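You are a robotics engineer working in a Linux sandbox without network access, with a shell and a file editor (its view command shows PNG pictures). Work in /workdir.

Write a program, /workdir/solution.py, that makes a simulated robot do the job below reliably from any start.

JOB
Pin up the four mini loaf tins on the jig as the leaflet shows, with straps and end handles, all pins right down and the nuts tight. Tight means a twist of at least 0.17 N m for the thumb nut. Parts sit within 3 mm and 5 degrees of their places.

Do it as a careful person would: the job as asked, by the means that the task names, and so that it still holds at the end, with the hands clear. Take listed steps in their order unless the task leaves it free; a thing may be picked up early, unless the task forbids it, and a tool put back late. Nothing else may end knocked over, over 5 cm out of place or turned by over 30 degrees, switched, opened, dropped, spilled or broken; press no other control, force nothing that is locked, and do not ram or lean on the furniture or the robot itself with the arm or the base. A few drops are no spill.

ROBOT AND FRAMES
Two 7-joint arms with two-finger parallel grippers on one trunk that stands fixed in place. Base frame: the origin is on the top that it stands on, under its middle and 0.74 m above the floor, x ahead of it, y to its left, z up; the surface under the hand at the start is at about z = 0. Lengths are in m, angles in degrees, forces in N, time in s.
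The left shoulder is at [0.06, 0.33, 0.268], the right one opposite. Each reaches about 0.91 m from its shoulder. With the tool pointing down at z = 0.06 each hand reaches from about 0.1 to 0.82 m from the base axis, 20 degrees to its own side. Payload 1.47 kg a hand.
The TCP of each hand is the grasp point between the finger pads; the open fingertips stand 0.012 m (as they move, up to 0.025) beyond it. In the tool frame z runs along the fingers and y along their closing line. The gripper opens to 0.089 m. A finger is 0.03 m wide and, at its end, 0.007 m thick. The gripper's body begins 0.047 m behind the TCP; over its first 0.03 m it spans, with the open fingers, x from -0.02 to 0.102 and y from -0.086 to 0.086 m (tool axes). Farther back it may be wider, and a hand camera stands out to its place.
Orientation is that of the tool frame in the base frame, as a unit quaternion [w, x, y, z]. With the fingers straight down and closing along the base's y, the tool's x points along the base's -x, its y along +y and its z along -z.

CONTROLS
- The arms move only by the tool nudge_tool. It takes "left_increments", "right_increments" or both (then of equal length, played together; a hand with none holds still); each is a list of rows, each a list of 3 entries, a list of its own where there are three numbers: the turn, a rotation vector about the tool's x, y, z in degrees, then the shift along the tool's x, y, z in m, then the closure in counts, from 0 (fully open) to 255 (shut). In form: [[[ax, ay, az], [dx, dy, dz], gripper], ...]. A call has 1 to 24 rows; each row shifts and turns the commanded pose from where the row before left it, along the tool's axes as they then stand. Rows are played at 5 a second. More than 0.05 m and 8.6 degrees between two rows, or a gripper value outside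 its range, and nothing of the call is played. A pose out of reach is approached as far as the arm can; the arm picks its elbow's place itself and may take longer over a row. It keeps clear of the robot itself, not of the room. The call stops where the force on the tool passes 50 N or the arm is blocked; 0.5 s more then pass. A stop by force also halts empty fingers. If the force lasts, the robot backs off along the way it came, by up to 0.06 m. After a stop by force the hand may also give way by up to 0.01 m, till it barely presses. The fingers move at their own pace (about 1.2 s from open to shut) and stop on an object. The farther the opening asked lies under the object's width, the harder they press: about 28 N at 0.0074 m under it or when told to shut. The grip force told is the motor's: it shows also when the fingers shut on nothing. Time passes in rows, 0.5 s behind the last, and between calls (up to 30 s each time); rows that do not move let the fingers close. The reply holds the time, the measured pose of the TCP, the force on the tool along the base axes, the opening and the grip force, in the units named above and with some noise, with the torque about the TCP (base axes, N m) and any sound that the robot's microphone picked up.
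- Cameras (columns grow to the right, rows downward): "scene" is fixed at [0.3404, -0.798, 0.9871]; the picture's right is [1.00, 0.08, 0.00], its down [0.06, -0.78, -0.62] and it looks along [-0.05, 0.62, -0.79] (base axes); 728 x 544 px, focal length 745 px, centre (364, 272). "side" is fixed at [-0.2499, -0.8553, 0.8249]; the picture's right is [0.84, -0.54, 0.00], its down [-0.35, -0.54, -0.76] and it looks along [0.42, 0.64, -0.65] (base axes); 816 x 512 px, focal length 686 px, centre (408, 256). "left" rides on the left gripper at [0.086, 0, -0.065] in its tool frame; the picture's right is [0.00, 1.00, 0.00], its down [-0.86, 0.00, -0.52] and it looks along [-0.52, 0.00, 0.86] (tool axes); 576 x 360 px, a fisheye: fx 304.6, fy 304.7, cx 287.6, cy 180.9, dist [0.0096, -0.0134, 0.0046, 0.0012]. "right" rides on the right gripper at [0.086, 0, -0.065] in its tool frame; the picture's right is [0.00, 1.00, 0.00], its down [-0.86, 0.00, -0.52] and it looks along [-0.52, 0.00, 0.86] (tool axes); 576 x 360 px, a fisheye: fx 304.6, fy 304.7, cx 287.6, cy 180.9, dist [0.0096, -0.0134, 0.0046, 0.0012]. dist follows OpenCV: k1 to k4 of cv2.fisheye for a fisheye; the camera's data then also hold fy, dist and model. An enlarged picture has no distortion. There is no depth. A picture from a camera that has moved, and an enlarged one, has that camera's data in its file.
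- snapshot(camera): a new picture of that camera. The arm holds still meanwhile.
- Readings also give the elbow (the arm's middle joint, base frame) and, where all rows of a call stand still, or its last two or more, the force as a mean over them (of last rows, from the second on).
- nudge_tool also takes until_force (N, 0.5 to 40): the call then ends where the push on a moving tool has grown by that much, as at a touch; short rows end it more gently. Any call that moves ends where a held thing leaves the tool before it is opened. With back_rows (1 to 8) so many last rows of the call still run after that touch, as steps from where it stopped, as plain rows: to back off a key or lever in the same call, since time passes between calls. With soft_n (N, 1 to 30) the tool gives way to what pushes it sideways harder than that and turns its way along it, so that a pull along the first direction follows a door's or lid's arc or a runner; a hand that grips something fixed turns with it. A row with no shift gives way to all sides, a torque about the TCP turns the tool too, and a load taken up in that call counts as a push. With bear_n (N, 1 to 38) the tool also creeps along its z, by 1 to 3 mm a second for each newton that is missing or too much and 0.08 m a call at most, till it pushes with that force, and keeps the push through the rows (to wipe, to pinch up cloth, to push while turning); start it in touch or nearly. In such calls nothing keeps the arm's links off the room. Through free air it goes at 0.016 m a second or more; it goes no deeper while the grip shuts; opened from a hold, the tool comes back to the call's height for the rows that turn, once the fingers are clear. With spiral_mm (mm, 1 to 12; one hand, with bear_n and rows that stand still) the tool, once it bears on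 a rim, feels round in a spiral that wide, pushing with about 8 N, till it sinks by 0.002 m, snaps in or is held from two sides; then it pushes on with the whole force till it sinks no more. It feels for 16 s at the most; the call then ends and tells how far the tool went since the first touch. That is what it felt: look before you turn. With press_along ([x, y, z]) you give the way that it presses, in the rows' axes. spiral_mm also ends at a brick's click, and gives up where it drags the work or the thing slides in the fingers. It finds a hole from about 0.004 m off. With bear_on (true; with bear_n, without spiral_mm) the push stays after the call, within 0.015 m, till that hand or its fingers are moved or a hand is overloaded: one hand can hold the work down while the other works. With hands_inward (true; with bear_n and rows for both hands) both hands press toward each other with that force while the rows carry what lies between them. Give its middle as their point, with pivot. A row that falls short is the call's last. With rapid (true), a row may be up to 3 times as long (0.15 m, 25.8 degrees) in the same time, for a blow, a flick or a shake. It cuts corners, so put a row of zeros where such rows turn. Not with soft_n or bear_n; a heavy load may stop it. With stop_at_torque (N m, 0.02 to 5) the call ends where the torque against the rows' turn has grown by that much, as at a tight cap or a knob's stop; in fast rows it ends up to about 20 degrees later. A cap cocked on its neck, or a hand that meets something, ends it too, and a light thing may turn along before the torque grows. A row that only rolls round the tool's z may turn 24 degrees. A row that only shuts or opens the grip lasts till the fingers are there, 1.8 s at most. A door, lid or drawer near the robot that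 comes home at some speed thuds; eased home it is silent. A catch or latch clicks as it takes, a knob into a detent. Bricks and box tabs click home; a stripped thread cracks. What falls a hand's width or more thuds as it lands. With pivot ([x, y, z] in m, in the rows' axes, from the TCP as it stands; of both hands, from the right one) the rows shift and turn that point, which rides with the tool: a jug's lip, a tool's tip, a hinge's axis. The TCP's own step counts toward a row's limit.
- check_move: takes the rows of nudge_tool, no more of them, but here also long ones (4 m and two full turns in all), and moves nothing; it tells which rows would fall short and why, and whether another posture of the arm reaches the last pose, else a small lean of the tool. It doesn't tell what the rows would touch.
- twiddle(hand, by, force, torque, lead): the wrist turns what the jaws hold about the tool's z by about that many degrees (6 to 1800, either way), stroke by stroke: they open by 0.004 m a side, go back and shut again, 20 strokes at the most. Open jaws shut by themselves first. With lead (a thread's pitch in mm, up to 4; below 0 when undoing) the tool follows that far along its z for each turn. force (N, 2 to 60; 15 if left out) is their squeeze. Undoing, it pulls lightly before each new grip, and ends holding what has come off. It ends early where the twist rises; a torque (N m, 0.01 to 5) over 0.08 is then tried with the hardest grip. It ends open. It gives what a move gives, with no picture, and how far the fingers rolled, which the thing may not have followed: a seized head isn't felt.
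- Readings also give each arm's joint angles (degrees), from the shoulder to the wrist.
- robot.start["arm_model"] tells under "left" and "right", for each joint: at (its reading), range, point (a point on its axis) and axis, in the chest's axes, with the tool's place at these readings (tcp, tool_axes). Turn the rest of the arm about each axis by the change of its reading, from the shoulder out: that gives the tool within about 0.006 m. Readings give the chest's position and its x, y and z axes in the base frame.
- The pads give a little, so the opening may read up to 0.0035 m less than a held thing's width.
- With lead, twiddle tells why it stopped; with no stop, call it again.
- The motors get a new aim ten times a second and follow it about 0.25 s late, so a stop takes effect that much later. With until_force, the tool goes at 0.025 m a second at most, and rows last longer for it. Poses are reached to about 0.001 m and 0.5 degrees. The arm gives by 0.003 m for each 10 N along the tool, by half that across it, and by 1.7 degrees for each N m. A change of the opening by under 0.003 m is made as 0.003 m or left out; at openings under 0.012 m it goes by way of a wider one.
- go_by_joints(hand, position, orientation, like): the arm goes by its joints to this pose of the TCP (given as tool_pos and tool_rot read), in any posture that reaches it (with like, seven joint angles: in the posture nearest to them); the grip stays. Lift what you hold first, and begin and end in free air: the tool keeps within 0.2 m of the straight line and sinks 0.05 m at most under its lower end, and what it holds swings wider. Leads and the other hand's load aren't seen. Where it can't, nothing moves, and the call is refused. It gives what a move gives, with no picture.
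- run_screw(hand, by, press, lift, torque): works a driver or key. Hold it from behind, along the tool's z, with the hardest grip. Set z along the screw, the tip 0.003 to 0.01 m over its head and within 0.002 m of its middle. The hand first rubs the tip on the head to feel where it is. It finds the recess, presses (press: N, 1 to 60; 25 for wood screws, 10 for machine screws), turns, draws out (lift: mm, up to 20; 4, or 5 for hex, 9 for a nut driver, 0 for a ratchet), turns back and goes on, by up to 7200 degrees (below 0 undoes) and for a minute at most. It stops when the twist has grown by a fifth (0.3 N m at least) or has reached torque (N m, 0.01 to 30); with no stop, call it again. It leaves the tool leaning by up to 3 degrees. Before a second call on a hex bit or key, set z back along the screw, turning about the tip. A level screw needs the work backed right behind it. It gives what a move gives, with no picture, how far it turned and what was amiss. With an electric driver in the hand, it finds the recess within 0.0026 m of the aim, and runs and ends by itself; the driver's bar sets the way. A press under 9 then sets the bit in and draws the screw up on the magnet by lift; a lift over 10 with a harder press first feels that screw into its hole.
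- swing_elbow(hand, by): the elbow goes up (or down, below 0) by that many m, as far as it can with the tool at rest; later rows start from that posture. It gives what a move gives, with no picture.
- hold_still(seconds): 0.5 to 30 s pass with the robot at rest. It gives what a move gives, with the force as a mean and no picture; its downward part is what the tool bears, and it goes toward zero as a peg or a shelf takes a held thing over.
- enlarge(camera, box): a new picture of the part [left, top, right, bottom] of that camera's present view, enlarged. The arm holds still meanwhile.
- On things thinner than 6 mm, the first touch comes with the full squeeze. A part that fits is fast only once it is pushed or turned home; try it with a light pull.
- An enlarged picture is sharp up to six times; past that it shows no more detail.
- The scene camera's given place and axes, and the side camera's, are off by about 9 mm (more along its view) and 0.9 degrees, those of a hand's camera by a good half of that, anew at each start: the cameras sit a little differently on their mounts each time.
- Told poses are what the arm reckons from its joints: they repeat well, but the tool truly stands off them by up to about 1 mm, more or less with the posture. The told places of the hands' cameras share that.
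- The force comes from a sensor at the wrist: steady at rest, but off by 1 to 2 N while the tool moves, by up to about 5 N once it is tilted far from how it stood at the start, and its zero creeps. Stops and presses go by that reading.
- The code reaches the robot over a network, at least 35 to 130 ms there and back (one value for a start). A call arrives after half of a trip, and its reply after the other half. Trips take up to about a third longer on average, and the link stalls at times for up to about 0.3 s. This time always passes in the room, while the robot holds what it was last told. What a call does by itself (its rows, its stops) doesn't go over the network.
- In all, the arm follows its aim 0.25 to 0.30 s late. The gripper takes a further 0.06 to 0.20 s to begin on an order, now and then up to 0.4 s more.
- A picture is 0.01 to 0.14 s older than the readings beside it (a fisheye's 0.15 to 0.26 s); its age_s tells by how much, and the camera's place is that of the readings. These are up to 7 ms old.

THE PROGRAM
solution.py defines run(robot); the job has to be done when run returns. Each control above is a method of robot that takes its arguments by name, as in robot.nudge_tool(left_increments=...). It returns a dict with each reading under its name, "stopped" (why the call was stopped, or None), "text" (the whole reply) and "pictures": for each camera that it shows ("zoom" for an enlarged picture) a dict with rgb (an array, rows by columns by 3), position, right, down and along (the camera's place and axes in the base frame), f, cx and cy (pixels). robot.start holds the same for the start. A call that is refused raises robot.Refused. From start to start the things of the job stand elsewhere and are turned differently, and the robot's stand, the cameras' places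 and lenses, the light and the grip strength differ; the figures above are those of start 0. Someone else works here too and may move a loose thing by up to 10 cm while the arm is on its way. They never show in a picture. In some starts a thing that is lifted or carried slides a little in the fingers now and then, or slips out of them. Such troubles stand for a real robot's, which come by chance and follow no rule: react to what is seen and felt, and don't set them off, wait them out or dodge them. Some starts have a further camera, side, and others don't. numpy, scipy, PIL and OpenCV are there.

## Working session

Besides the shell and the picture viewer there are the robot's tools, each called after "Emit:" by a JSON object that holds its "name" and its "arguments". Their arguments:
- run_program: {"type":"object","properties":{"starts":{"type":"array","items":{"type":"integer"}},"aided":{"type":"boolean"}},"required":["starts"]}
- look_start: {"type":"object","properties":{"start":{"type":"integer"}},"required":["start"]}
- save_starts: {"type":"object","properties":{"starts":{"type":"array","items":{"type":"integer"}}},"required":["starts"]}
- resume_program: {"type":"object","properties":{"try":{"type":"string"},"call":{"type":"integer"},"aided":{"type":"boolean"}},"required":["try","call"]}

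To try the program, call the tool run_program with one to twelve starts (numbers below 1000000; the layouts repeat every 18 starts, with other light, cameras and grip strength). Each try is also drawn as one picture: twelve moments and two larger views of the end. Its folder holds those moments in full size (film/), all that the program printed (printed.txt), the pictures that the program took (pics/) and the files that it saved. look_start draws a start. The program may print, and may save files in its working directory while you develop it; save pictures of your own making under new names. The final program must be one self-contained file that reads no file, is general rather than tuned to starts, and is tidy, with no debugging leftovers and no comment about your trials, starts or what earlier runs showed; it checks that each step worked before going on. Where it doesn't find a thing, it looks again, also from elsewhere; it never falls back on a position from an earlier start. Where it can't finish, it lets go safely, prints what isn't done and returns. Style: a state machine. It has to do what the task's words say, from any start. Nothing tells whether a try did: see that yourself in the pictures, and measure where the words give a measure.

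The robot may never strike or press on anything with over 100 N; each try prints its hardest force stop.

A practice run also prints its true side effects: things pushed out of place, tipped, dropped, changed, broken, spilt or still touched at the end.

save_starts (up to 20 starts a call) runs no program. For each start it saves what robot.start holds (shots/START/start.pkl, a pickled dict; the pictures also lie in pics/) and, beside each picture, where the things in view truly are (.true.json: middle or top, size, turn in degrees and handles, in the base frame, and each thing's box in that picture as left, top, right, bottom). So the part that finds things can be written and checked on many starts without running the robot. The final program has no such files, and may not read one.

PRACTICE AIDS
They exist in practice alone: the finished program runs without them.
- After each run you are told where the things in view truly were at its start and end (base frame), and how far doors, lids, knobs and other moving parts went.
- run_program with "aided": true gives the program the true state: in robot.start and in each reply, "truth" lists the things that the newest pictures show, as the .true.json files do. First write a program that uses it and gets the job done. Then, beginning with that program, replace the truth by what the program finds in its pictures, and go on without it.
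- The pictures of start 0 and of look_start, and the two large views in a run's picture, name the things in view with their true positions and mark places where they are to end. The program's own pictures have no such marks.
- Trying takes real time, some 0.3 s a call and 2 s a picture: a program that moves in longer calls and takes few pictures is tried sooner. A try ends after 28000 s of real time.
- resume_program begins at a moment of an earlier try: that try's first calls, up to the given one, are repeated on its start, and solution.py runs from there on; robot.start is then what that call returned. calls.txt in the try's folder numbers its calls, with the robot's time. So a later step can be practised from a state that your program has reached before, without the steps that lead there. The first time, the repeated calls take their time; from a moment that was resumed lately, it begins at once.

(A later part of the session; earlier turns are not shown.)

Emit:
{"name": "run_program", "arguments": {"starts": [216,234,217,218,220,221,222,223,226,227,230,233]}}

```text
start 216: the program ran to its end; ended at 1756 s after 844 calls; force stops 0; side effects: pressed on wallx- with the arm or base; picture: runs/033_start216/film.png
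truly, at the start (base frame, m): mini loaf tin middle [0.055, 0.139, 0.021], turned -73.0 degrees; mini loaf tin middle [0.237, 0.362, 0.021], turned 168.0 degrees; mini loaf tin middle [0.317, 0.203, 0.021], turned -100.0 degrees; mini loaf tin middle [0.407, 0.342, 0.021], turned 24.0 degrees; flat strap middle [0.418, -0.05, 0.015], turned -90.0 degrees; flat strap middle [0.466, -0.05, 0.015], turned -90.0 degrees; tack pin middle [0.195, -0.305, 0.025], turned -90.0 degrees; tack pin middle [0.195, -0.35, 0.025], turned -90.0 degrees; tack pin middle [0.238, -0.305, 0.025], turned -90.0 degrees; tack pin middle [0.238, -0.35, 0.025], turned -90.0 degrees; tack pin middle [0.281, -0.305, 0.025], turned -90.0 degrees; tack pin middle [0.281, -0.35, 0.025], turned -90.0 degrees; tack pin middle [0.324, -0.305, 0.025], turned -90.0 degrees; tack pin middle [0.324, -0.35, 0.025], turned -90.0 degrees; end handle middle [0.418, -0.294, 0.009], turned -114.0 degrees; end handle middle [0.493, -0.36, 0.009], turned -90.0 degrees
truly, at the end (base frame, m): mini loaf tin middle [0.299, 0.067, 0.039], turned -90.0 degrees; mini loaf tin middle [0.3, -0.089, 0.039], turned 90.0 degrees; mini loaf tin middle [0.3, -0.167, 0.039], turned -90.0 degrees; mini loaf tin middle [0.3, -0.011, 0.039], turned -90.0 degrees; flat strap middle [0.268, -0.05, 0.061], turned -90.0 degrees; flat strap middle [0.331, -0.05, 0.061], turned -90.0 degrees; tack pin middle [0.268, 0.067, 0.062], turned -45.0 degrees; tack pin middle [0.332, 0.067, 0.062], turned -146.0 degrees; tack pin middle [0.268, -0.167, 0.062], turned -90.0 degrees; tack pin middle [0.268, -0.011, 0.062], turned -90.0 degrees; tack pin middle [0.332, -0.167, 0.062], turned -90.0 degrees; tack pin middle [0.332, -0.089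, 0.062], turned -90.0 degrees; tack pin middle [0.268, -0.089, 0.062], turned -90.0 degrees; tack pin middle [0.332, -0.011, 0.062], turned -90.0 degrees; end handle middle [0.3, -0.229, 0.071], turned -89.0 degrees; end handle middle [0.3, 0.129, 0.071], turned 91.0 degrees
 565.5 #432 recover !!!!!!!! the right arm did not get there (stopped in row 4 (left hand): the arm was blocked (hand on the other arm); the commanded pose is now the measured one)
 567.5 #435 recover !!!!!!!! the right arm did not get there (stopped in row 3 (left hand): the arm was blocked (hand on the other arm); the commanded pose is now the measured one)
 579.9 #450 recover !!!!!!!! the left arm did not get there (it fell short)
 619.2 #494 recover !!!!!!!! the pin lay where it could not be gripped
 668.8 #538 recover !!!!!!!! the pin had to be gripped afresh
 724.6 #583 recover !!!!!!!! the pin had to be gripped afresh
 818.1 #652 recover !!!!!!!! the fingers did not close on the end handle
END t 1756.4

start 234: the program ran to its end; ended at 1001 s after 658 calls; force stops 2, the hardest at 50 N; side effects: pressed on wallx- with the arm or base; picture: runs/033_start234/film.png
truly, at the start (base frame, m): mini loaf tin middle [0.055, 0.139, 0.021], turned -73.0 degrees; mini loaf tin middle [0.237, 0.362, 0.021], turned 168.0 degrees; mini loaf tin middle [0.317, 0.203, 0.021], turned -100.0 degrees; mini loaf tin middle [0.407, 0.342, 0.021], turned 24.0 degrees; flat strap middle [0.418, -0.05, 0.015], turned -90.0 degrees; flat strap middle [0.466, -0.05, 0.015], turned -90.0 degrees; tack pin middle [0.195, -0.305, 0.025], turned -90.0 degrees; tack pin middle [0.195, -0.35, 0.025], turned -90.0 degrees; tack pin middle [0.238, -0.305, 0.025], turned -90.0 degrees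; tack pin middle [0.238, -0.35, 0.025], turned -90.0 degrees; tack pin middle [0.281, -0.305, 0.025], turned -90.0 degrees; tack pin middle [0.281, -0.35, 0.025], turned -90.0 degrees; tack pin middle [0.324, -0.305, 0.025], turned -90.0 degrees; tack pin middle [0.324, -0.35, 0.025], turned -90.0 degrees; end handle middle [0.418, -0.294, 0.009], turned -114.0 degrees; end handle middle [0.493, -0.36, 0.009], turned -90.0 degrees
truly, at the end (base frame, m): mini loaf tin middle [0.301, 0.067, 0.039], turned -90.0 degrees; mini loaf tin middle [0.3, -0.089, 0.039], turned 90.0 degrees; mini loaf tin middle [0.3, -0.167, 0.039], turned -90.0 degrees; mini loaf tin middle [0.3, -0.011, 0.039], turned -90.0 degrees; flat strap middle [0.268, -0.05, 0.061], turned -90.0 degrees; flat strap middle [0.332, -0.05, 0.061], turned -90.0 degrees; tack pin middle [0.268, 0.067, 0.063], turned -45.0 degrees; tack pin middle [0.332, 0.067, 0.063], turned -45.0 degrees; tack pin middle [0.268, -0.167, 0.062], turned -90.0 degrees; tack pin middle [0.268, -0.011, 0.063], turned -90.0 degrees; tack pin middle [0.332, -0.167, 0.063], turned -90.0 degrees; tack pin middle [0.332, -0.089, 0.063], turned -90.0 degrees; tack pin middle [0.268, -0.089, 0.063], turned -90.0 degrees; tack pin middle [0.332, -0.011, 0.063], turned -90.0 degrees; end handle middle [0.301, -0.229, 0.071], turned -90.0 degrees; end handle middle [0.3, 0.129, 0.071], turned 91.0 degrees
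 982.3 #638 recover !!!!!!!! there was no way to the thumb nut
 985.0 #641 recover !!!!!!!! there was no way to the thumb nut
 987.6 #644 recover !!!!!!!! there was no way to the thumb nut
 990.2 #647 recover !!!!!!!! there was no way to the thumb nut
 992.8 #650 recover !!!!!!!! there was no way to the thumb nut
 995.4 #653 give_up !!!!!!!! there was no way to the thumb nut
Stopped because there was no way to the thumb nut. Not done: 3 x thumb nut
END t 1000.6

start 217: the program ran to its end; ended at 1475 s after 620 calls; force stops 0; side effects: none; picture: runs/033_start217/film.png
truly, at the start (base frame, m): mini loaf tin middle [0.094, 0.236, 0.021], turned 98.0 degrees; mini loaf tin middle [0.25, 0.453, 0.021], turned 32.0 degrees; mini loaf tin middle [0.381, 0.308, 0.021], turned -80.0 degrees; mini loaf tin middle [0.459, 0.402, 0.021], turned -82.0 degrees; flat strap middle [0.418, 0.05, 0.015], turned -90.0 degrees; flat strap middle [0.466, 0.05, 0.015], turned -90.0 degrees; tack pin middle [0.195, -0.205, 0.025], turned -90.0 degrees; tack pin middle [0.195, -0.25, 0.025], turned -90.0 degrees; tack pin middle [0.238, -0.205, 0.025], turned -90.0 degrees; tack pin middle [0.238, -0.25, 0.025], turned -90.0 degrees; tack pin middle [0.281, -0.205, 0.025], turned -90.0 degrees; tack pin middle [0.281, -0.25, 0.025], turned -90.0 degrees; tack pin middle [0.324, -0.205, 0.025], turned -90.0 degrees; tack pin middle [0.324, -0.25, 0.025], turned -90.0 degrees; end handle middle [0.478, -0.229, 0.009], turned -82.0 degrees; end handle middle [0.415, -0.327, 0.009], turned -101.0 degrees
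truly, at the end (base frame, m): mini loaf tin middle [0.3, 0.166, 0.039], turned 90.0 degrees; mini loaf tin middle [0.3, 0.088, 0.039], turned -90.0 degrees; mini loaf tin middle [0.3, -0.068, 0.039], turned -90.0 degrees; mini loaf tin middle [0.301, 0.01, 0.039], turned -90.0 degrees; flat strap middle [0.268, 0.049, 0.061], turned -90.0 degrees; flat strap middle [0.333, 0.049, 0.061], turned -90.0 degrees; tack pin middle [0.332, 0.011, 0.062], turned -45.0 degrees; tack pin middle [0.332, 0.166, 0.062], turned -44.0 degrees; tack pin middle [0.268, 0.011, 0.062], turned -90.0 degrees; tack pin middle [0.268, 0.167, 0.062], turned -45.0 degrees; tack pin middle [0.268, -0.067, 0.062], turned -90.0 degrees; tack pin middle [0.268, 0.089, 0.062], turned -90.0 degrees; tack pin middle [0.332, -0.067, 0.062], turned -90.0 degrees; tack pin middle [0.332, 0.089, 0.062], turned -46.0 degrees; end handle middle [0.3, -0.129, 0.071], turned -89.0 degrees; end handle middle [0.3, 0.229, 0.071], turned 90.0 degrees
 249.9 #163 recover !!!!!!!! the tin lay where it could not be gripped
END t 1475.4

start 218: the program ran to its end; ended at 1025 s after 1015 calls; force stops 0; side effects: none; picture: runs/033_start218/film.png
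truly, at the start (base frame, m): mini loaf tin middle [0.138, 0.209, 0.021], turned 155.0 degrees; mini loaf tin middle [0.24, 0.46, 0.021], turned 104.0 degrees; mini loaf tin middle [0.403, 0.305, 0.021], turned -114.0 degrees; mini loaf tin middle [0.414, 0.451, 0.021], turned -95.0 degrees; flat strap middle [0.418, 0.05, 0.015], turned -90.0 degrees; flat strap middle [0.466, 0.05, 0.015], turned -90.0 degrees; tack pin middle [0.195, -0.205, 0.025], turned -90.0 degrees; tack pin middle [0.195, -0.25, 0.025], turned -90.0 degrees; tack pin middle [0.238, -0.205, 0.025], turned -90.0 degrees; tack pin middle [0.238, -0.25, 0.025], turned -90.0 degrees; tack pin middle [0.281, -0.205, 0.025], turned -90.0 degrees; tack pin middle [0.281, -0.25, 0.025], turned -90.0 degrees; tack pin middle [0.324, -0.205, 0.025], turned -90.0 degrees; tack pin middle [0.324, -0.25, 0.025], turned -90.0 degrees; end handle middle [0.43, -0.183, 0.009], turned -105.0 degrees; end handle middle [0.487, -0.288, 0.009], turned -102.0 degrees
truly, at the end (base frame, m): mini loaf tin middle [0.3, 0.089, 0.039], turned 90.0 degrees; mini loaf tin middle [0.3, 0.167, 0.039], turned 90.0 degrees; mini loaf tin middle [0.301, -0.067, 0.039], turned -90.0 degrees; mini loaf tin middle [0.3, 0.011, 0.039], turned -90.0 degrees; flat strap middle [0.268, 0.05, 0.061], turned -90.0 degrees; flat strap middle [0.333, 0.05, 0.061], turned -90.0 degrees; tack pin middle [0.268, 0.011, 0.063], turned -90.0 degrees; tack pin middle [0.268, 0.167, 0.063], turned -45.0 degrees; tack pin middle [0.332, -0.067, 0.063], turned -90.0 degrees; tack pin middle [0.332, 0.089, 0.063], turned -45.0 degrees; tack pin middle [0.268, -0.067, 0.063], turned -90.0 degrees; tack pin middle [0.268, 0.089, 0.063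], turned -104.0 degrees; tack pin middle [0.399, -0.209, 0.007], turned -96.0 degrees; tack pin middle [0.332, 0.011, 0.063], turned -90.0 degrees; end handle middle [0.432, -0.187, 0.009], turned -106.0 degrees; end handle middle [0.487, -0.288, 0.009], turned -102.0 degrees
 897.5 #852 recover !!!!!!!! the fingers met something on the way to the pin
 936.2 #907 recover !!!!!!!! the fingers met something on the way to the pin
 961.7 #940 recover !!!!!!!! the fingers met something on the way to the pin
 988.8 #975 recover !!!!!!!! the fingers met something on the way to the pin
1011.5 #1004 recover !!!!!!!! the fingers met something on the way to the pin
1012.8 #1007 give_up !!!!!!!! too many calls for one part
Stopped because too many calls for one part. Not done: 1 x pin, 2 x end handle, 4 x thumb nut
END t 1025.3

start 220: the program ran to its end; ended at 1475 s after 630 calls; force stops 0; side effects: none; picture: runs/033_start220/film.png
truly, at the start (base frame, m): mini loaf tin middle [0.166, 0.509, 0.021], turned -8.0 degrees; mini loaf tin middle [0.141, 0.693, 0.021], turned 137.0 degrees; mini loaf tin middle [0.369, 0.503, 0.021], turned -104.0 degrees; mini loaf tin middle [0.293, 0.666, 0.021], turned -82.0 degrees; flat strap middle [0.418, 0.25, 0.015], turned -90.0 degrees; flat strap middle [0.466, 0.25, 0.015], turned -90.0 degrees; tack pin middle [0.195, -0.005, 0.025], turned -90.0 degrees; tack pin middle [0.195, -0.05, 0.025], turned -90.0 degrees; tack pin middle [0.238, -0.005, 0.025], turned -90.0 degrees; tack pin middle [0.238, -0.05, 0.025], turned -90.0 degrees; tack pin middle [0.281, -0.005, 0.025], turned -90.0 degrees; tack pin middle [0.281, -0.05, 0.025], turned -90.0 degrees; tack pin middle [0.324, -0.005, 0.025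], turned -90.0 degrees; tack pin middle [0.324, -0.05, 0.025], turned -90.0 degrees; end handle middle [0.447, -0.018, 0.009], turned -96.0 degrees; end handle middle [0.473, -0.094, 0.009], turned -74.0 degrees
truly, at the end (base frame, m): mini loaf tin middle [0.3, 0.211, 0.039], turned -90.0 degrees; mini loaf tin middle [0.3, 0.367, 0.039], turned 90.0 degrees; mini loaf tin middle [0.3, 0.133, 0.039], turned -90.0 degrees; mini loaf tin middle [0.3, 0.289, 0.039], turned -90.0 degrees; flat strap middle [0.268, 0.249, 0.061], turned -90.0 degrees; flat strap middle [0.332, 0.25, 0.061], turned -90.0 degrees; tack pin middle [0.332, 0.367, 0.062], turned 147.0 degrees; tack pin middle [0.268, 0.367, 0.062], turned -11.0 degrees; tack pin middle [0.268, 0.211, 0.062], turned -45.0 degrees; tack pin middle [0.332, 0.289, 0.062], turned -45.0 degrees; tack pin middle [0.268, 0.133, 0.062], turned -90.0 degrees; tack pin middle [0.268, 0.289, 0.062], turned -33.0 degrees; tack pin middle [0.332, 0.133, 0.062], turned -90.0 degrees; tack pin middle [0.332, 0.211, 0.062], turned -57.0 degrees; end handle middle [0.299, 0.071, 0.071], turned -89.0 degrees; end handle middle [0.299, 0.43, 0.071], turned 90.0 degrees
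 158.2 #111 recover !!!!!!!! the left arm did not get there (stopped in row 5 (left hand): the held thing left the tool; the commanded pose is now the measured one)
 359.3 #272 recover !!!!!!!! the left arm did not get there (stopped in row 13 (left hand): the held thing left the tool; the commanded pose is now the measured one)
 852.0 #519 recover !!!!!!!! the left arm did not get there (stopped in row 3 (left hand): the held thing left the tool; the commanded pose is now the measured one)
END t 1474.8

start 221: the program ran to its end; ended at 1440 s after 565 calls; force stops 1, the hardest at 50 N; side effects: none; picture: runs/033_start221/film.png
truly, at the start (base frame, m): mini loaf tin middle [0.185, 0.274, 0.021], turned 122.0 degrees; mini loaf tin middle [0.248, 0.408, 0.021], turned -111.0 degrees; mini loaf tin middle [0.337, 0.303, 0.021], turned -86.0 degrees; mini loaf tin middle [0.458, 0.476, 0.021], turned 62.0 degrees; flat strap middle [0.418, 0.05, 0.015], turned -90.0 degrees; flat strap middle [0.466, 0.05, 0.015], turned -90.0 degrees; tack pin middle [0.195, -0.205, 0.025], turned -90.0 degrees; tack pin middle [0.195, -0.25, 0.025], turned -90.0 degrees; tack pin middle [0.238, -0.205, 0.025], turned -90.0 degrees; tack pin middle [0.238, -0.25, 0.025], turned -90.0 degrees; tack pin middle [0.281, -0.205, 0.025], turned -90.0 degrees; tack pin middle [0.281, -0.25, 0.025], turned -90.0 degrees; tack pin middle [0.324, -0.205, 0.025], turned -90.0 degrees; tack pin middle [0.324, -0.25, 0.025], turned -90.0 degrees; end handle middle [0.478, -0.179, 0.009], turned -82.0 degrees; end handle middle [0.454, -0.315, 0.009], turned -106.0 degrees
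truly, at the end (base frame, m): mini loaf tin middle [0.3, 0.011, 0.039], turned 90.0 degrees; mini loaf tin middle [0.3, 0.167, 0.039], turned -90.0 degrees; mini loaf tin middle [0.3, -0.067, 0.039], turned -90.0 degrees; mini loaf tin middle [0.3, 0.089, 0.039], turned 90.0 degrees; flat strap middle [0.268, 0.05, 0.061], turned -90.0 degrees; flat strap middle [0.331, 0.051, 0.061], turned -90.0 degrees; tack pin middle [0.332, 0.011, 0.062], turned -45.0 degrees; tack pin middle [0.332, 0.167, 0.062], turned 135.0 degrees; tack pin middle [0.268, 0.011, 0.062], turned 166.0 degrees; tack pin middle [0.268, 0.167, 0.062], turned -105.0 degrees; tack pin middle [0.268, -0.067, 0.062], turned -11.0 degrees; tack pin middle [0.268, 0.089, 0.062], turned -15.0 degrees; tack pin middle [0.332, -0.067, 0.062], turned 45.0 degrees; tack pin middle [0.332, 0.089, 0.062], turned 15.0 degrees; end handle middle [0.3, -0.129, 0.071], turned -89.0 degrees; end handle middle [0.3, 0.229, 0.071], turned 89.0 degrees
END t 1440.2

start 222: the program ran to its end; ended at 1419 s after 547 calls; force stops 0; side effects: none; picture: runs/033_start222/film.png
truly, at the start (base frame, m): mini loaf tin middle [0.165, 0.496, 0.021], turned -89.0 degrees; mini loaf tin middle [0.098, 0.616, 0.021], turned 91.0 degrees; mini loaf tin middle [0.36, 0.532, 0.021], turned -65.0 degrees; mini loaf tin middle [0.29, 0.657, 0.021], turned 128.0 degrees; flat strap middle [0.414, 0.253, 0.015], turned -90.0 degrees; flat strap middle [0.466, 0.25, 0.015], turned -90.0 degrees; tack pin middle [0.195, -0.005, 0.025], turned -90.0 degrees; tack pin middle [0.195, -0.05, 0.025], turned -90.0 degrees; tack pin middle [0.238, -0.005, 0.025], turned -90.0 degrees; tack pin middle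 [0.238, -0.05, 0.025], turned -90.0 degrees; tack pin middle [0.281, -0.005, 0.025], turned -90.0 degrees; tack pin middle [0.281, -0.05, 0.025], turned -90.0 degrees; tack pin middle [0.324, -0.005, 0.025], turned -90.0 degrees; tack pin middle [0.324, -0.05, 0.025], turned -90.0 degrees; end handle middle [0.489, -0.017, 0.009], turned -98.0 degrees; end handle middle [0.45, -0.115, 0.009], turned -104.0 degrees
truly, at the end (base frame, m): mini loaf tin middle [0.301, 0.288, 0.039], turned -90.0 degrees; mini loaf tin middle [0.3, 0.367, 0.039], turned 90.0 degrees; mini loaf tin middle [0.3, 0.132, 0.039], turned -90.0 degrees; mini loaf tin middle [0.3, 0.21, 0.039], turned 90.0 degrees; flat strap middle [0.269, 0.25, 0.061], turned -90.0 degrees; flat strap middle [0.332, 0.249, 0.061], turned -90.0 degrees; tack pin middle [0.332, 0.211, 0.062], turned -47.0 degrees; tack pin middle [0.332, 0.367, 0.062], turned 0.0 degrees; tack pin middle [0.268, 0.211, 0.062], turned -45.0 degrees; tack pin middle [0.268, 0.367, 0.062], turned 0.0 degrees; tack pin middle [0.268, 0.133, 0.062], turned -90.0 degrees; tack pin middle [0.268, 0.289, 0.062], turned -45.0 degrees; tack pin middle [0.332, 0.133, 0.062], turned -90.0 degrees; tack pin middle [0.332, 0.289, 0.062], turned -45.0 degrees; end handle middle [0.299, 0.071, 0.071], turned -90.0 degrees; end handle middle [0.3, 0.429, 0.071], turned 90.0 degrees
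END t 1419.0

start 223: the program ran to its end; ended at 1434 s after 596 calls; force stops 0; side effects: none; picture: runs/033_start223/film.png
truly, at the start (base frame, m): mini loaf tin middle [0.132, 0.665, 0.021], turned 164.0 degrees; mini loaf tin middle [0.165, 0.842, 0.021], turned 109.0 degrees; mini loaf tin middle [0.348, 0.735, 0.021], turned -68.0 degrees; mini loaf tin middle [0.399, 0.869, 0.021], turned 99.0 degrees; flat strap middle [0.418, 0.45, 0.015], turned -90.0 degrees; flat strap middle [0.466, 0.45, 0.015], turned -90.0 degrees; tack pin middle [0.195, 0.195, 0.025], turned -90.0 degrees; tack pin middle [0.195, 0.15, 0.025], turned -90.0 degrees; tack pin middle [0.238, 0.195, 0.025], turned -90.0 degrees; tack pin middle [0.238, 0.15, 0.025], turned -90.0 degrees; tack pin middle [0.281, 0.195, 0.025], turned -90.0 degrees; tack pin middle [0.281, 0.15, 0.025], turned -90.0 degrees; tack pin middle [0.324, 0.195, 0.025], turned -90.0 degrees; tack pin middle [0.324, 0.15, 0.025], turned -90.0 degrees; end handle middle [0.43, 0.164, 0.009], turned -95.0 degrees; end handle middle [0.47, 0.073, 0.009], turned -68.0 degrees
truly, at the end (base frame, m): mini loaf tin middle [0.3, 0.334, 0.039], turned 90.0 degrees; mini loaf tin middle [0.301, 0.49, 0.039], turned 90.0 degrees; mini loaf tin middle [0.301, 0.411, 0.039], turned -91.0 degrees; mini loaf tin middle [0.301, 0.568, 0.039], turned 90.0 degrees; flat strap middle [0.269, 0.451, 0.061], turned -90.0 degrees; flat strap middle [0.333, 0.451, 0.061], turned -90.0 degrees; tack pin middle [0.268, 0.567, 0.062], turned -1.0 degrees; tack pin middle [0.332, 0.567, 0.062], turned 2.0 degrees; tack pin middle [0.268, 0.333, 0.062], turned -57.0 degrees; tack pin middle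 [0.268, 0.489, 0.062], turned 0.0 degrees; tack pin middle [0.268, 0.411, 0.062], turned -28.0 degrees; tack pin middle [0.332, 0.489, 0.062], turned 0.0 degrees; tack pin middle [0.332, 0.333, 0.062], turned -45.0 degrees; tack pin middle [0.332, 0.411, 0.062], turned -45.0 degrees; end handle middle [0.299, 0.271, 0.071], turned -90.0 degrees; end handle middle [0.3, 0.63, 0.071], turned 90.0 degrees
  57.8 #40 recover !!!!!!!! the left arm did not get there (stopped in row 5 (left hand): the held thing left the tool; the commanded pose is now the measured one)
 573.5 #417 recover !!!!!!!! the left arm did not get there (stopped in row 19 (left hand): the held thing left the tool; the commanded pose is now the measured one)
END t 1433.8

start 226: the program ran to its end; ended at 1615 s after 758 calls; force stops 0; side effects: none; picture: runs/033_start226/film.png
truly, at the start (base frame, m): mini loaf tin middle [0.091, 0.717, 0.021], turned 1.0 degrees; mini loaf tin middle [0.212, 0.847, 0.021], turned 123.0 degrees; mini loaf tin middle [0.32, 0.715, 0.021], turned -88.0 degrees; mini loaf tin middle [0.394, 0.848, 0.021], turned 76.0 degrees; flat strap middle [0.418, 0.45, 0.015], turned -90.0 degrees; flat strap middle [0.466, 0.45, 0.015], turned -90.0 degrees; tack pin middle [0.195, 0.195, 0.025], turned -90.0 degrees; tack pin middle [0.195, 0.15, 0.025], turned -90.0 degrees; tack pin middle [0.238, 0.195, 0.025], turned -90.0 degrees; tack pin middle [0.238, 0.15, 0.025], turned -90.0 degrees; tack pin middle [0.281, 0.195, 0.025], turned -90.0 degrees; tack pin middle [0.281, 0.15, 0.025], turned -90.0 degrees; tack pin middle [0.324, 0.195, 0.025], turned -90.0 degrees; tack pin middle [0.324, 0.15, 0.025], turned -90.0 degrees; end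 handle middle [0.499, 0.187, 0.009], turned -71.0 degrees; end handle middle [0.483, 0.092, 0.009], turned -100.0 degrees
truly, at the end (base frame, m): mini loaf tin middle [0.301, 0.411, 0.039], turned -90.0 degrees; mini loaf tin middle [0.3, 0.489, 0.039], turned 90.0 degrees; mini loaf tin middle [0.301, 0.333, 0.039], turned -91.0 degrees; mini loaf tin middle [0.301, 0.568, 0.039], turned 90.0 degrees; flat strap middle [0.268, 0.45, 0.061], turned -90.0 degrees; flat strap middle [0.333, 0.451, 0.061], turned -90.0 degrees; tack pin middle [0.268, 0.567, 0.062], turned 11.0 degrees; tack pin middle [0.333, 0.567, 0.062], turned -1.0 degrees; tack pin middle [0.268, 0.333, 0.062], turned -45.0 degrees; tack pin middle [0.268, 0.489, 0.062], turned 0.0 degrees; tack pin middle [0.268, 0.411, 0.062], turned -46.0 degrees; tack pin middle [0.332, 0.489, 0.062], turned 0.0 degrees; tack pin middle [0.333, 0.333, 0.062], turned -45.0 degrees; tack pin middle [0.333, 0.411, 0.062], turned -45.0 degrees; end handle middle [0.3, 0.629, 0.071], turned 90.0 degrees; end handle middle [0.299, 0.271, 0.071], turned -90.0 degrees
 220.7 #158 recover !!!!!!!! the left arm did not get there (stopped in row 4 (left hand): the held thing left the tool; the commanded pose is now the measured one)
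 857.2 #515 recover !!!!!!!! the left arm did not get there (stopped in row 3 (left hand): the held thing left the tool; the commanded pose is now the measured one)
1285.2 #616 recover !!!!!!!! the thumb nut had to be gripped afresh
1311.8 #637 recover !!!!!!!! the left arm did not get there (stopped in row 18 (left hand): the held thing left the tool; the commanded pose is now the measured one)
1343.7 #670 recover !!!!!!!! the thumb nut had to be gripped afresh
1378.1 #703 recover !!!!!!!! the thumb nut had to be gripped afresh
1412.3 #730 recover !!!!!!!! the thumb nut was not made out between the fingers
END t 1615.4

start 227: the program ran to its end; ended at 1440 s after 569 calls; force stops 0; side effects: none; picture: runs/033_start227/film.png
truly, at the start (base frame, m): mini loaf tin middle [0.098, 0.213, 0.021], turned 77.0 degrees; mini loaf tin middle [0.223, 0.396, 0.021], turned -107.0 degrees; mini loaf tin middle [0.458, 0.328, 0.021], turned -111.0 degrees; mini loaf tin middle [0.425, 0.484, 0.021], turned -141.0 degrees; flat strap middle [0.416, 0.053, 0.015], turned -91.0 degrees; flat strap middle [0.466, 0.05, 0.015], turned -90.0 degrees; tack pin middle [0.195, -0.205, 0.025], turned -90.0 degrees; tack pin middle [0.195, -0.25, 0.025], turned -90.0 degrees; tack pin middle [0.238, -0.205, 0.025], turned -90.0 degrees; tack pin middle [0.238, -0.25, 0.025], turned -90.0 degrees; tack pin middle [0.281, -0.205, 0.025], turned -90.0 degrees; tack pin middle [0.281, -0.25, 0.025], turned -90.0 degrees; tack pin middle [0.324, -0.205, 0.025], turned -90.0 degrees; tack pin middle [0.324, -0.25, 0.025], turned -90.0 degrees; end handle middle [0.432, -0.227, 0.009], turned -80.0 degrees; end handle middle [0.436, -0.327, 0.009], turned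 -65.0 degrees
truly, at the end (base frame, m): mini loaf tin middle [0.301, 0.167, 0.039], turned 90.0 degrees; mini loaf tin middle [0.3, 0.088, 0.039], turned 90.0 degrees; mini loaf tin middle [0.3, -0.067, 0.039], turned -90.0 degrees; mini loaf tin middle [0.3, 0.011, 0.039], turned 90.0 degrees; flat strap middle [0.268, 0.05, 0.061], turned -90.0 degrees; flat strap middle [0.333, 0.049, 0.061], turned -90.0 degrees; tack pin middle [0.332, 0.011, 0.062], turned -45.0 degrees; tack pin middle [0.332, 0.166, 0.062], turned -45.0 degrees; tack pin middle [0.268, 0.011, 0.062], turned -90.0 degrees; tack pin middle [0.268, 0.167, 0.062], turned -45.0 degrees; tack pin middle [0.268, -0.067, 0.062], turned -90.0 degrees; tack pin middle [0.268, 0.089, 0.062], turned -90.0 degrees; tack pin middle [0.332, -0.067, 0.062], turned -89.0 degrees; tack pin middle [0.332, 0.089, 0.062], turned -45.0 degrees; end handle middle [0.299, -0.129, 0.071], turned -89.0 degrees; end handle middle [0.301, 0.229, 0.071], turned 91.0 degrees
END t 1439.9

start 230: the program ran to its end; ended at 1452 s after 606 calls; force stops 0; side effects: none; picture: runs/033_start230/film.png
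truly, at the start (base frame, m): mini loaf tin middle [0.225, 0.338, 0.021], turned -91.0 degrees; mini loaf tin middle [0.188, 0.432, 0.021], turned 116.0 degrees; mini loaf tin middle [0.377, 0.31, 0.021], turned -102.0 degrees; mini loaf tin middle [0.32, 0.481, 0.021], turned -171.0 degrees; flat strap middle [0.418, 0.05, 0.015], turned -90.0 degrees; flat strap middle [0.466, 0.05, 0.015], turned -90.0 degrees; tack pin middle [0.195, -0.205, 0.025], turned -90.0 degrees; tack pin middle [0.195, -0.25, 0.025], turned -90.0 degrees; tack pin middle [0.238, -0.205, 0.025], turned -90.0 degrees; tack pin middle [0.238, -0.25, 0.025], turned -90.0 degrees; tack pin middle [0.281, -0.205, 0.025], turned -90.0 degrees; tack pin middle [0.281, -0.25, 0.025], turned -90.0 degrees; tack pin middle [0.324, -0.205, 0.025], turned -90.0 degrees; tack pin middle [0.324, -0.25, 0.025], turned -90.0 degrees; end handle middle [0.483, -0.243, 0.009], turned -89.0 degrees; end handle middle [0.495, -0.312, 0.009], turned -74.0 degrees
truly, at the end (base frame, m): mini loaf tin middle [0.3, 0.088, 0.039], turned -90.0 degrees; mini loaf tin middle [0.3, 0.166, 0.039], turned 90.0 degrees; mini loaf tin middle [0.3, -0.068, 0.039], turned -90.0 degrees; mini loaf tin middle [0.3, 0.01, 0.039], turned 90.0 degrees; flat strap middle [0.268, 0.05, 0.061], turned -90.0 degrees; flat strap middle [0.332, 0.05, 0.061], turned -90.0 degrees; tack pin middle [0.332, 0.011, 0.062], turned -46.0 degrees; tack pin middle [0.332, 0.167, 0.062], turned -45.0 degrees; tack pin middle [0.268, 0.011, 0.062], turned -91.0 degrees; tack pin middle [0.268, 0.167, 0.062], turned -45.0 degrees; tack pin middle [0.268, -0.067, 0.062], turned -90.0 degrees; tack pin middle [0.268, 0.089, 0.062],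 turned -90.0 degrees; tack pin middle [0.332, -0.067, 0.062], turned -90.0 degrees; tack pin middle [0.332, 0.089, 0.062], turned -45.0 degrees; end handle middle [0.3, -0.129, 0.071], turned -89.0 degrees; end handle middle [0.3, 0.229, 0.071], turned 90.0 degrees
 576.8 #406 recover !!!!!!!! the end handle did not go onto its seat
 580.4 #410 recover !!!!!!!! the right arm did not get there (it fell short)
1041.3 #530 recover !!!!!!!! the right arm did not get there (stopped in row 16 (right hand): the held thing left the tool; the commanded pose is now the measured one)
END t 1452.4

start 233: the program ran to its end; ended at 1642 s after 762 calls; force stops 0; side effects: none; picture: runs/033_start233/film.png
truly, at the start (base frame, m): mini loaf tin middle [0.079, 0.566, 0.021], turned -122.0 degrees; mini loaf tin middle [0.21, 0.748, 0.021], turned 145.0 degrees; mini loaf tin middle [0.36, 0.627, 0.021], turned -78.0 degrees; mini loaf tin middle [0.341, 0.75, 0.021], turned 47.0 degrees; flat strap middle [0.418, 0.35, 0.015], turned -90.0 degrees; flat strap middle [0.466, 0.35, 0.015], turned -90.0 degrees; tack pin middle [0.195, 0.095, 0.025], turned -90.0 degrees; tack pin middle [0.195, 0.05, 0.025], turned -90.0 degrees; tack pin middle [0.238, 0.095, 0.025], turned -90.0 degrees; tack pin middle [0.238, 0.05, 0.025], turned -90.0 degrees; tack pin middle [0.281, 0.095, 0.025], turned -90.0 degrees; tack pin middle [0.281, 0.05, 0.025], turned -90.0 degrees; tack pin middle [0.324, 0.095, 0.025], turned -90.0 degrees; tack pin middle [0.324, 0.05, 0.025], turned -90.0 degrees; end handle middle [0.475, 0.105, 0.009], turned -97.0 degrees; end handle middle [0.309, -0.063, 0.009], turned -74.0 degrees
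truly, at the end (base frame, m): mini loaf tin middle [0.301, 0.311, 0.039], turned 90.0 degrees; mini loaf tin middle [0.301, 0.467, 0.039], turned -90.0 degrees; mini loaf tin middle [0.3, 0.233, 0.039], turned -90.0 degrees; mini loaf tin middle [0.301, 0.389, 0.039], turned -90.0 degrees; flat strap middle [0.269, 0.35, 0.061], turned -90.0 degrees; flat strap middle [0.333, 0.35, 0.061], turned -90.0 degrees; tack pin middle [0.268, 0.311, 0.062], turned -45.0 degrees; tack pin middle [0.268, 0.467, 0.062], turned -15.0 degrees; tack pin middle [0.268, 0.233, 0.062], turned -45.0 degrees; tack pin middle [0.268, 0.389, 0.062], turned -1.0 degrees; tack pin middle [0.332, 0.467, 0.062], turned -167.0 degrees; tack pin middle [0.332, 0.389, 0.062], turned -46.0 degrees; tack pin middle [0.332, 0.233, 0.062], turned -90.0 degrees; tack pin middle [0.332, 0.311, 0.062], turned -46.0 degrees; end handle middle [0.299, 0.171, 0.071], turned -90.0 degrees; end handle middle [0.3, 0.53, 0.071], turned 90.0 degrees
 121.5 #88 recover !!!!!!!! the left arm did not get there (stopped in row 5 (left hand): the held thing left the tool; the commanded pose is now the measured one)
 392.3 #277 recover !!!!!!!! the left arm did not get there (stopped in row 19 (left hand): the held thing left the tool; the commanded pose is now the measured one)
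 602.4 #434 recover !!!!!!!! the pin had to be gripped afresh
 625.3 #453 recover !!!!!!!! the left arm did not get there (stopped in row 5 (left hand): the held thing left the tool; the commanded pose is now the measured one)
 968.9 #590 recover !!!!!!!! the left arm did not get there (stopped in row 7 (left hand): the held thing left the tool; the commanded pose is now the measured one)
1195.4 #652 recover !!!!!!!! the left arm did not get there (stopped in row 18 (left hand): the held thing left the tool; the commanded pose is now the measured one)
1415.2 #711 recover !!!!!!!! the thumb nut lay otherwise than it had seemed
END t 1642.3
```

```bash
cd /workdir; grep -n "unwind\|park room\|leant\|REFUSED\|!!!!\|=====\|blocked" runs/033_start216/out.txt | cut -c1-230 | head -130
```

```text
4:         park room left 2 -11.9
5:         park room left 3 11.3
6:         park room left 4 11.3
8:  66.9 #42 next_step ======== 0 tin [ 0.    -0.117]
10:      #45 unwind right [ 12. -28.  30. 147.  16.  59. -49.] -> [ 43. -25.   1. 147.   0.  57. -36.] miss 1.0 deg, tool off 0.4 mm, 1.4 s 
22: 102.8 #67 next_step ======== 1 tin [ 0.    -0.039]
33: 132.8 #86 next_step ======== 2 tin [0.    0.039]
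36:         park room right 2 122.2
59:         park room left 2 11.8
60:         park room left 3 11.7
61:         park room left 4 -0.6
62:      #91 unwind right [ 29. -40. -44. 106. -27. 104.  31.] -> [-42. -23.  -1. 108.  -1.  95.   2.] miss 1.6 deg, tool off 0.6 mm, 2.2 s 
71: 175.6 #111 next_step ======== 3 tin [0.    0.117]
73:      #114 unwind right [113. -25. -45. 146. -58.  56. 105.] -> [ 62. -18.   2. 149. -40.  42.  92.] miss 2.5 deg, tool off 0.8 mm, 1.9 s 
79:      #124 unwind right [ 64. -10.  15. 125.   4.  50.  -2.] -> [ 80. -10.   0. 125.  -0.  50.   0.] miss 0.6 deg, tool off 0.4 mm, 1.0 s 
94: 217.8 #149 next_step ======== 4 strap [-0.032  0.   ]
99:      #156 unwind right [ 58. -14. -20. 128.  -6.  50.   5.] -> [ 37. -13.  -1. 128.  -0.  50.   0.] miss 0.9 deg, tool off 0.3 mm, 1.3 s 
107: 249.4 #174 next_step ======== 5 strap [0.032 0.   ]
118: 271.6 #193 next_step ======== 6 pin [-0.032 -0.117]
120:         park room right 2 118.2
125:      #200 unwind left [ 56.  41.  20.  72.  -2.  59. -48.] -> [ 68.  40.   2.  72.  12.  59. -55.] miss 2.1 deg, tool off 0.3 mm, 1.2 s 
146: 314.2 #227 next_step ======== 7 pin [ 0.032 -0.117]
160: 343.1 #248 next_step ======== 8 pin [-0.032 -0.039]
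163:      #251 unwind left [ 77.  22. -19.  98.   8.  62.  12.] -> [60. 21.  1. 98. -0. 61. 17.] miss 1.1 deg, tool off 0.2 mm, 1.3 s 
174: 374.7 #272 next_step ======== 9 pin [ 0.032 -0.039]
187: 403.7 #293 next_step ======== 10 pin [-0.032  0.039]
190:      #296 unwind left [ 28.  10.  31. 114.  -6.  57. -28.] -> [ 55.   9.   2. 115.  -0.  57. -33.] miss 2.4 deg, tool off 0.2 mm, 1.5 s 
203: 438.7 #320 next_step ======== 11 pin [0.032 0.039]
206:      #323 unwind left [ 28. -12.  30. 136.   7.  54. -37.] -> [ 57. -10.   2. 136.   0.  54. -31.] miss 1.6 deg, tool off 0.4 mm, 1.4 s 
217: 472.0 #344 next_step ======== 12 pin [-0.032  0.117]
220:      #347 unwind left [ 30.  -3.  21. 129.   1.  54. -39.] -> [ 45.  -3.   6. 129.   0.  54. -38.] miss 6.5 deg, tool off 0.2 mm, 1.2 s 
243: 503.9 #369 next_step ======== 13 pin [0.032 0.117]
253:         park room left 2 -71.4
254:         park room left 3 -27.3
255:         park room left 4 -20.1
256:      #373 unwind right [-10. -26. -24. 107. -10.  96.  12.] -> [-42. -23.  -1. 107.  -0.  95.   2.] miss 1.3 deg, tool off 0.3 mm, 1.5 s 
267: 526.0 #391 recover !!!!!!!! the right arm did not get there (it fell short)
271: 527.9 #395 recover !!!!!!!! there was no way to carry the pin
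272: 530.0 #397 recover !!!!!!!! the right arm did not get there (it fell short)
280: 531.9 #404 recover !!!!!!!! there was no way to carry the pin
281:      #406 nudge_tool {} [0.356, 0.0481, 0.1504] F [1.3, -1.5, 0.2] w 0.0137 row 2 (right): the arm was blocked (hand on the other arm) ['the left forearm leant on something, up to 8 N:']
282: 535.9 #407 recover !!!!!!!! the right arm did not get there (stopped in row 2 (right hand): the arm was blocked (hand on the other arm); the commanded pose is now the measured one)
285: 541.7 #410 recover !!!!!!!! the pin had to be gripped afresh
287:      #420 nudge_tool {} [0.335, 0.0214, 0.152] F [0.0, -4.0, -9.4] w 0.0878 row 1 (left): the arm was blocked (hand on the other arm) ['the left forearm leant on something, up to 183 N:']
291:      #425 nudge_tool {} [0.3353, 0.0159, 0.1608] F [4.7, -1.9, -4.8] w 0.0878 row 4 (left): the arm was blocked (hand on the other arm) ['the left forearm leant on something, up to 195 N:']
292:      #426 nudge_tool {} [0.3337, 0.0164, 0.1581] F [1.9, 0.9, -3.2] w 0.0878 row 1 (left): the arm was blocked (hand on the other arm) ['the left forearm leant on something, up to 59 N:']
293: 560.5 #426 recover !!!!!!!! the right arm did not get there (stopped in row 4 (left hand): the arm was blocked (hand on the other arm); the commanded pose is now the measured one)
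295:      #428 nudge_tool {} [0.3332, 0.0108, 0.1654] F [2.9, -0.4, -2.6] w 0.0878 row 4 (left): the arm was blocked (hand on the other arm) ['the left forearm leant on something, up to 149 N:']
296:      #429 nudge_tool {} [0.3327, 0.0135, 0.1599] F [1.6, -2.8, -2.3] w 0.0886 row 1 (left): the arm was blocked (hand on the other arm) ['the left forearm leant on something, up to 70 N:']
297: 563.2 #429 recover !!!!!!!! the right arm did not get there (stopped in row 4 (left hand): the arm was blocked (hand on the other arm); the commanded pose is now the measured one)
299:      #431 nudge_tool {} [0.3319, 0.0093, 0.1669] F [3.2, 0.6, -3.5] w 0.0878 row 4 (left): the arm was blocked (hand on the other arm) ['the left forearm leant on something, up to 115 N:']
300:      #432 nudge_tool {} [0.331, 0.0109, 0.1634] F [2.4, 1.0, -3.4] w 0.0878 row 1 (left): the arm was blocked (hand on the other arm) ['the left forearm leant on something, up to 63 N:']
301: 565.5 #432 recover !!!!!!!! the right arm did not get there (stopped in row 4 (left hand): the arm was blocked (hand on the other arm); the commanded pose is now the measured one)
303:      #434 nudge_tool {} [0.3291, 0.0056, 0.1691] F [0.8, -0.8, -3.9] w 0.0889 row 3 (left): the arm was blocked (hand on the other arm) ['the left forearm leant on something, up to 113 N:']
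304:      #435 nudge_tool {} [0.3292, 0.0066, 0.1708] F [1.7, 0.6, -2.3] w 0.0889 row 1 (left): the arm was blocked (forearm on something outside) ['the left forearm leant on something, up to 60 N:']
305: 567.5 #435 recover !!!!!!!! the right arm did not get there (stopped in row 3 (left hand): the arm was blocked (hand on the other arm); the commanded pose is now the measured one)
307:      #437 nudge_tool {} [0.3284, 0.0041, 0.1772] F [1.1, -2.4, -5.0] w 0.0889 None ['the left forearm leant on something, up to 45 N:']
308:      #439 nudge_tool {} [0.4514, -0.1028, 0.3624] F [1.1, -0.6, -0.9] w 0.0889 None ['the left forearm leant on something, up to 44 N:']
309:      #440 unwind right [-75.  13. 114.  99. -12.  86.   7.] -> [ 28.  -5.   2. 100.   0.  85.  -3.] miss 2.0 deg, tool off 0.5 mm, 3.1 s 
318:         park room right 2 143.7
334:         park room left 2 -66.3
335:         park room left 3 -22.4
336:         park room left 4 -15.2
337: 579.9 #450 recover !!!!!!!! the left arm did not get there (it fell short)
339:         park room left 2 -61.1
340:         park room left 3 -28.4
341:         park room left 4 -22.6
342:      #455 unwind right [ -1. -27. -30. 107. -13.  97.  15.] -> [-42. -23.  -1. 107.  -0.  95.   2.] miss 1.5 deg, tool off 0.7 mm, 1.6 s 
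343:         park room right 2 287.0
345:         park room left 2 -61.1
346:         park room left 3 -28.4
347:         park room left 4 -22.6
349:         park room right 2 287.0
353:      #467 unwind left [ 59.  35.  19.  83. -14.  49.   8.] -> [72. 34.  2. 83. -1. 48.  1.] miss 1.5 deg, tool off 0.7 mm, 1.2 s 
382: 619.2 #494 recover !!!!!!!! the pin lay where it could not be gripped
421:         park room left 2 -20.8
422:         park room left 3 9.2
423:         park room left 4 9.2
430: 668.8 #538 recover !!!!!!!! the pin had to be gripped afresh
435:         park room right 2 138.7
436:      #550 unwind left [ 30.  -2. -22.  50.  -2. 132.   6.] -> [ 30.  -2. -22.  51.  -2. 132.   6.] miss 24.2 deg, tool off 0.6 mm, 1.3 s 
444:      #562 unwind left [ 30.  -2. -22.  51.  -2. 132.   6.] -> [ 30.  -2. -22.  51.  -2. 132.   6.] miss 24.2 deg, tool off 0.0 mm, 1.3 s 
451:      #565 unwind left [ 30.  -2. -22.  51.  -2. 132.   6.] -> [ 30.  -2. -22.  51.  -2. 132.   6.] miss 24.2 deg, tool off 0.0 mm, 1.3 s 
452:         park room left 2 10.3
453:         park room left 3 10.2
454:         park room left 4 -7.2
455:      #569 unwind right [ -0. -28. -30. 107. -14.  97.  16.] -> [-42. -23.  -1. 108.  -0.  95.   2.] miss 1.8 deg, tool off 0.1 mm, 1.7 s 
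462: 724.6 #583 recover !!!!!!!! the pin had to be gripped afresh
464:      #588 unwind right [ 38.  34.  48.  90. -27.  68.  91.] -> [74. 25.  1. 91. -1. 64. 75.] miss 1.4 deg, tool off 0.3 mm, 1.8 s 
482: 775.3 #618 next_step ======== 14 end handle [ 0.    -0.176]
484:      #621 unwind right [  40.    5.   17.  119.   -2.   56. -122.] -> [  49.    5.    7.  119.   -1.   56. -123.] miss 7.3 deg, tool off 0.3 mm, 1.2 s 
496: 809.6 #644 next_step ======== 15 end handle [0.    0.176]
501: 818.1 #652 recover !!!!!!!! the fingers did not close on the end handle
514: 866.7 #681 next_step ======== 16 thumb nut [-0.032 -0.176]
516:         park room right 2 121.8
517:      #686 unwind left [ 30.  -3. -22.  51.  -2. 131.   6.] -> [  7.  -3.  -1.  52.  -0. 131.   5.] miss 1.1 deg, tool off 0.2 mm, 1.3 s 
521:      #693 unwind left [ 49.  38.  33.  82. -26.  51.  14.] -> [72. 34.  2. 83. -1. 49.  0.] miss 1.6 deg, tool off 0.6 mm, 1.4 s 
536:1089.3 #721 next_step ======== 17 thumb nut [ 0.032 -0.176]
539:      #724 unwind left [ 51.  28.  23.  90. -12.  64.   2.] -> [68. 26.  2. 90. -1. 64. -5.] miss 1.6 deg, tool off 0.5 mm, 1.2 s 
540:         park room left 2 -19.2
541:         park room left 3 8.7
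542:         park room left 4 8.8
543:      #728 unwind right [ -4. -27. -28. 107. -12.  97.  14.] -> [-42. -23.  -1. 107.  -0.  95.   2.] miss 1.5 deg, tool off 0.4 mm, 2.3 s 
552:      #748 unwind right [  2. -35.  18. 155.  11.  59. -33.] -> [ 21. -33.   0. 155.  -0.  58. -23.] miss 0.4 deg, tool off 0.6 mm, 1.2 s 
553:         park room right 2 173.7
554:      #752 unwind left [ 33.  -4. -25.  52.  -2. 131.   7.] -> [ 14.  -3.  -8.  52.  -0. 131.   6.] miss 8.5 deg, tool off 0.2 mm, 1.3 s 
561:1307.5 #765 next_step ======== 18 thumb nut [-0.032  0.176]
564:      #768 unwind left [ 51.  33.  18.  81. -11.  68.   5.] -> [63. 32.  2. 81. -1. 67. -0.] miss 1.8 deg, tool off 0.3 mm, 1.2 s 
565:         park room left 2 -10.2
566:         park room left 3 9.5
567:         park room left 4 9.5
568:      #772 unwind right [-16. -24. -20. 107.  -8.  96.   9.] -> [-42. -22.  -1. 107.  -0.  95.   1.] miss 1.5 deg, tool off 0.2 mm, 1.4 s 
585:1512.4 #803 next_step ======== 19 thumb nut [0.032 0.176]
588:      #806 unwind right [ 42.   9.  24. 115.  -4.  57.  55.] -> [ 63.   8.   2. 115.  -0.  57.  52.] miss 2.4 deg, tool off 0.6 mm, 1.3 s 
605:      #841 unwind right [ 38.  15.  24. 107.  -7.  59.  14.] -> [ 60.  14.  -1. 107.   0.  59.   9.] miss 0.9 deg, tool off 0.3 mm, 1.3 s 
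606:         park room right 2 148.3
```

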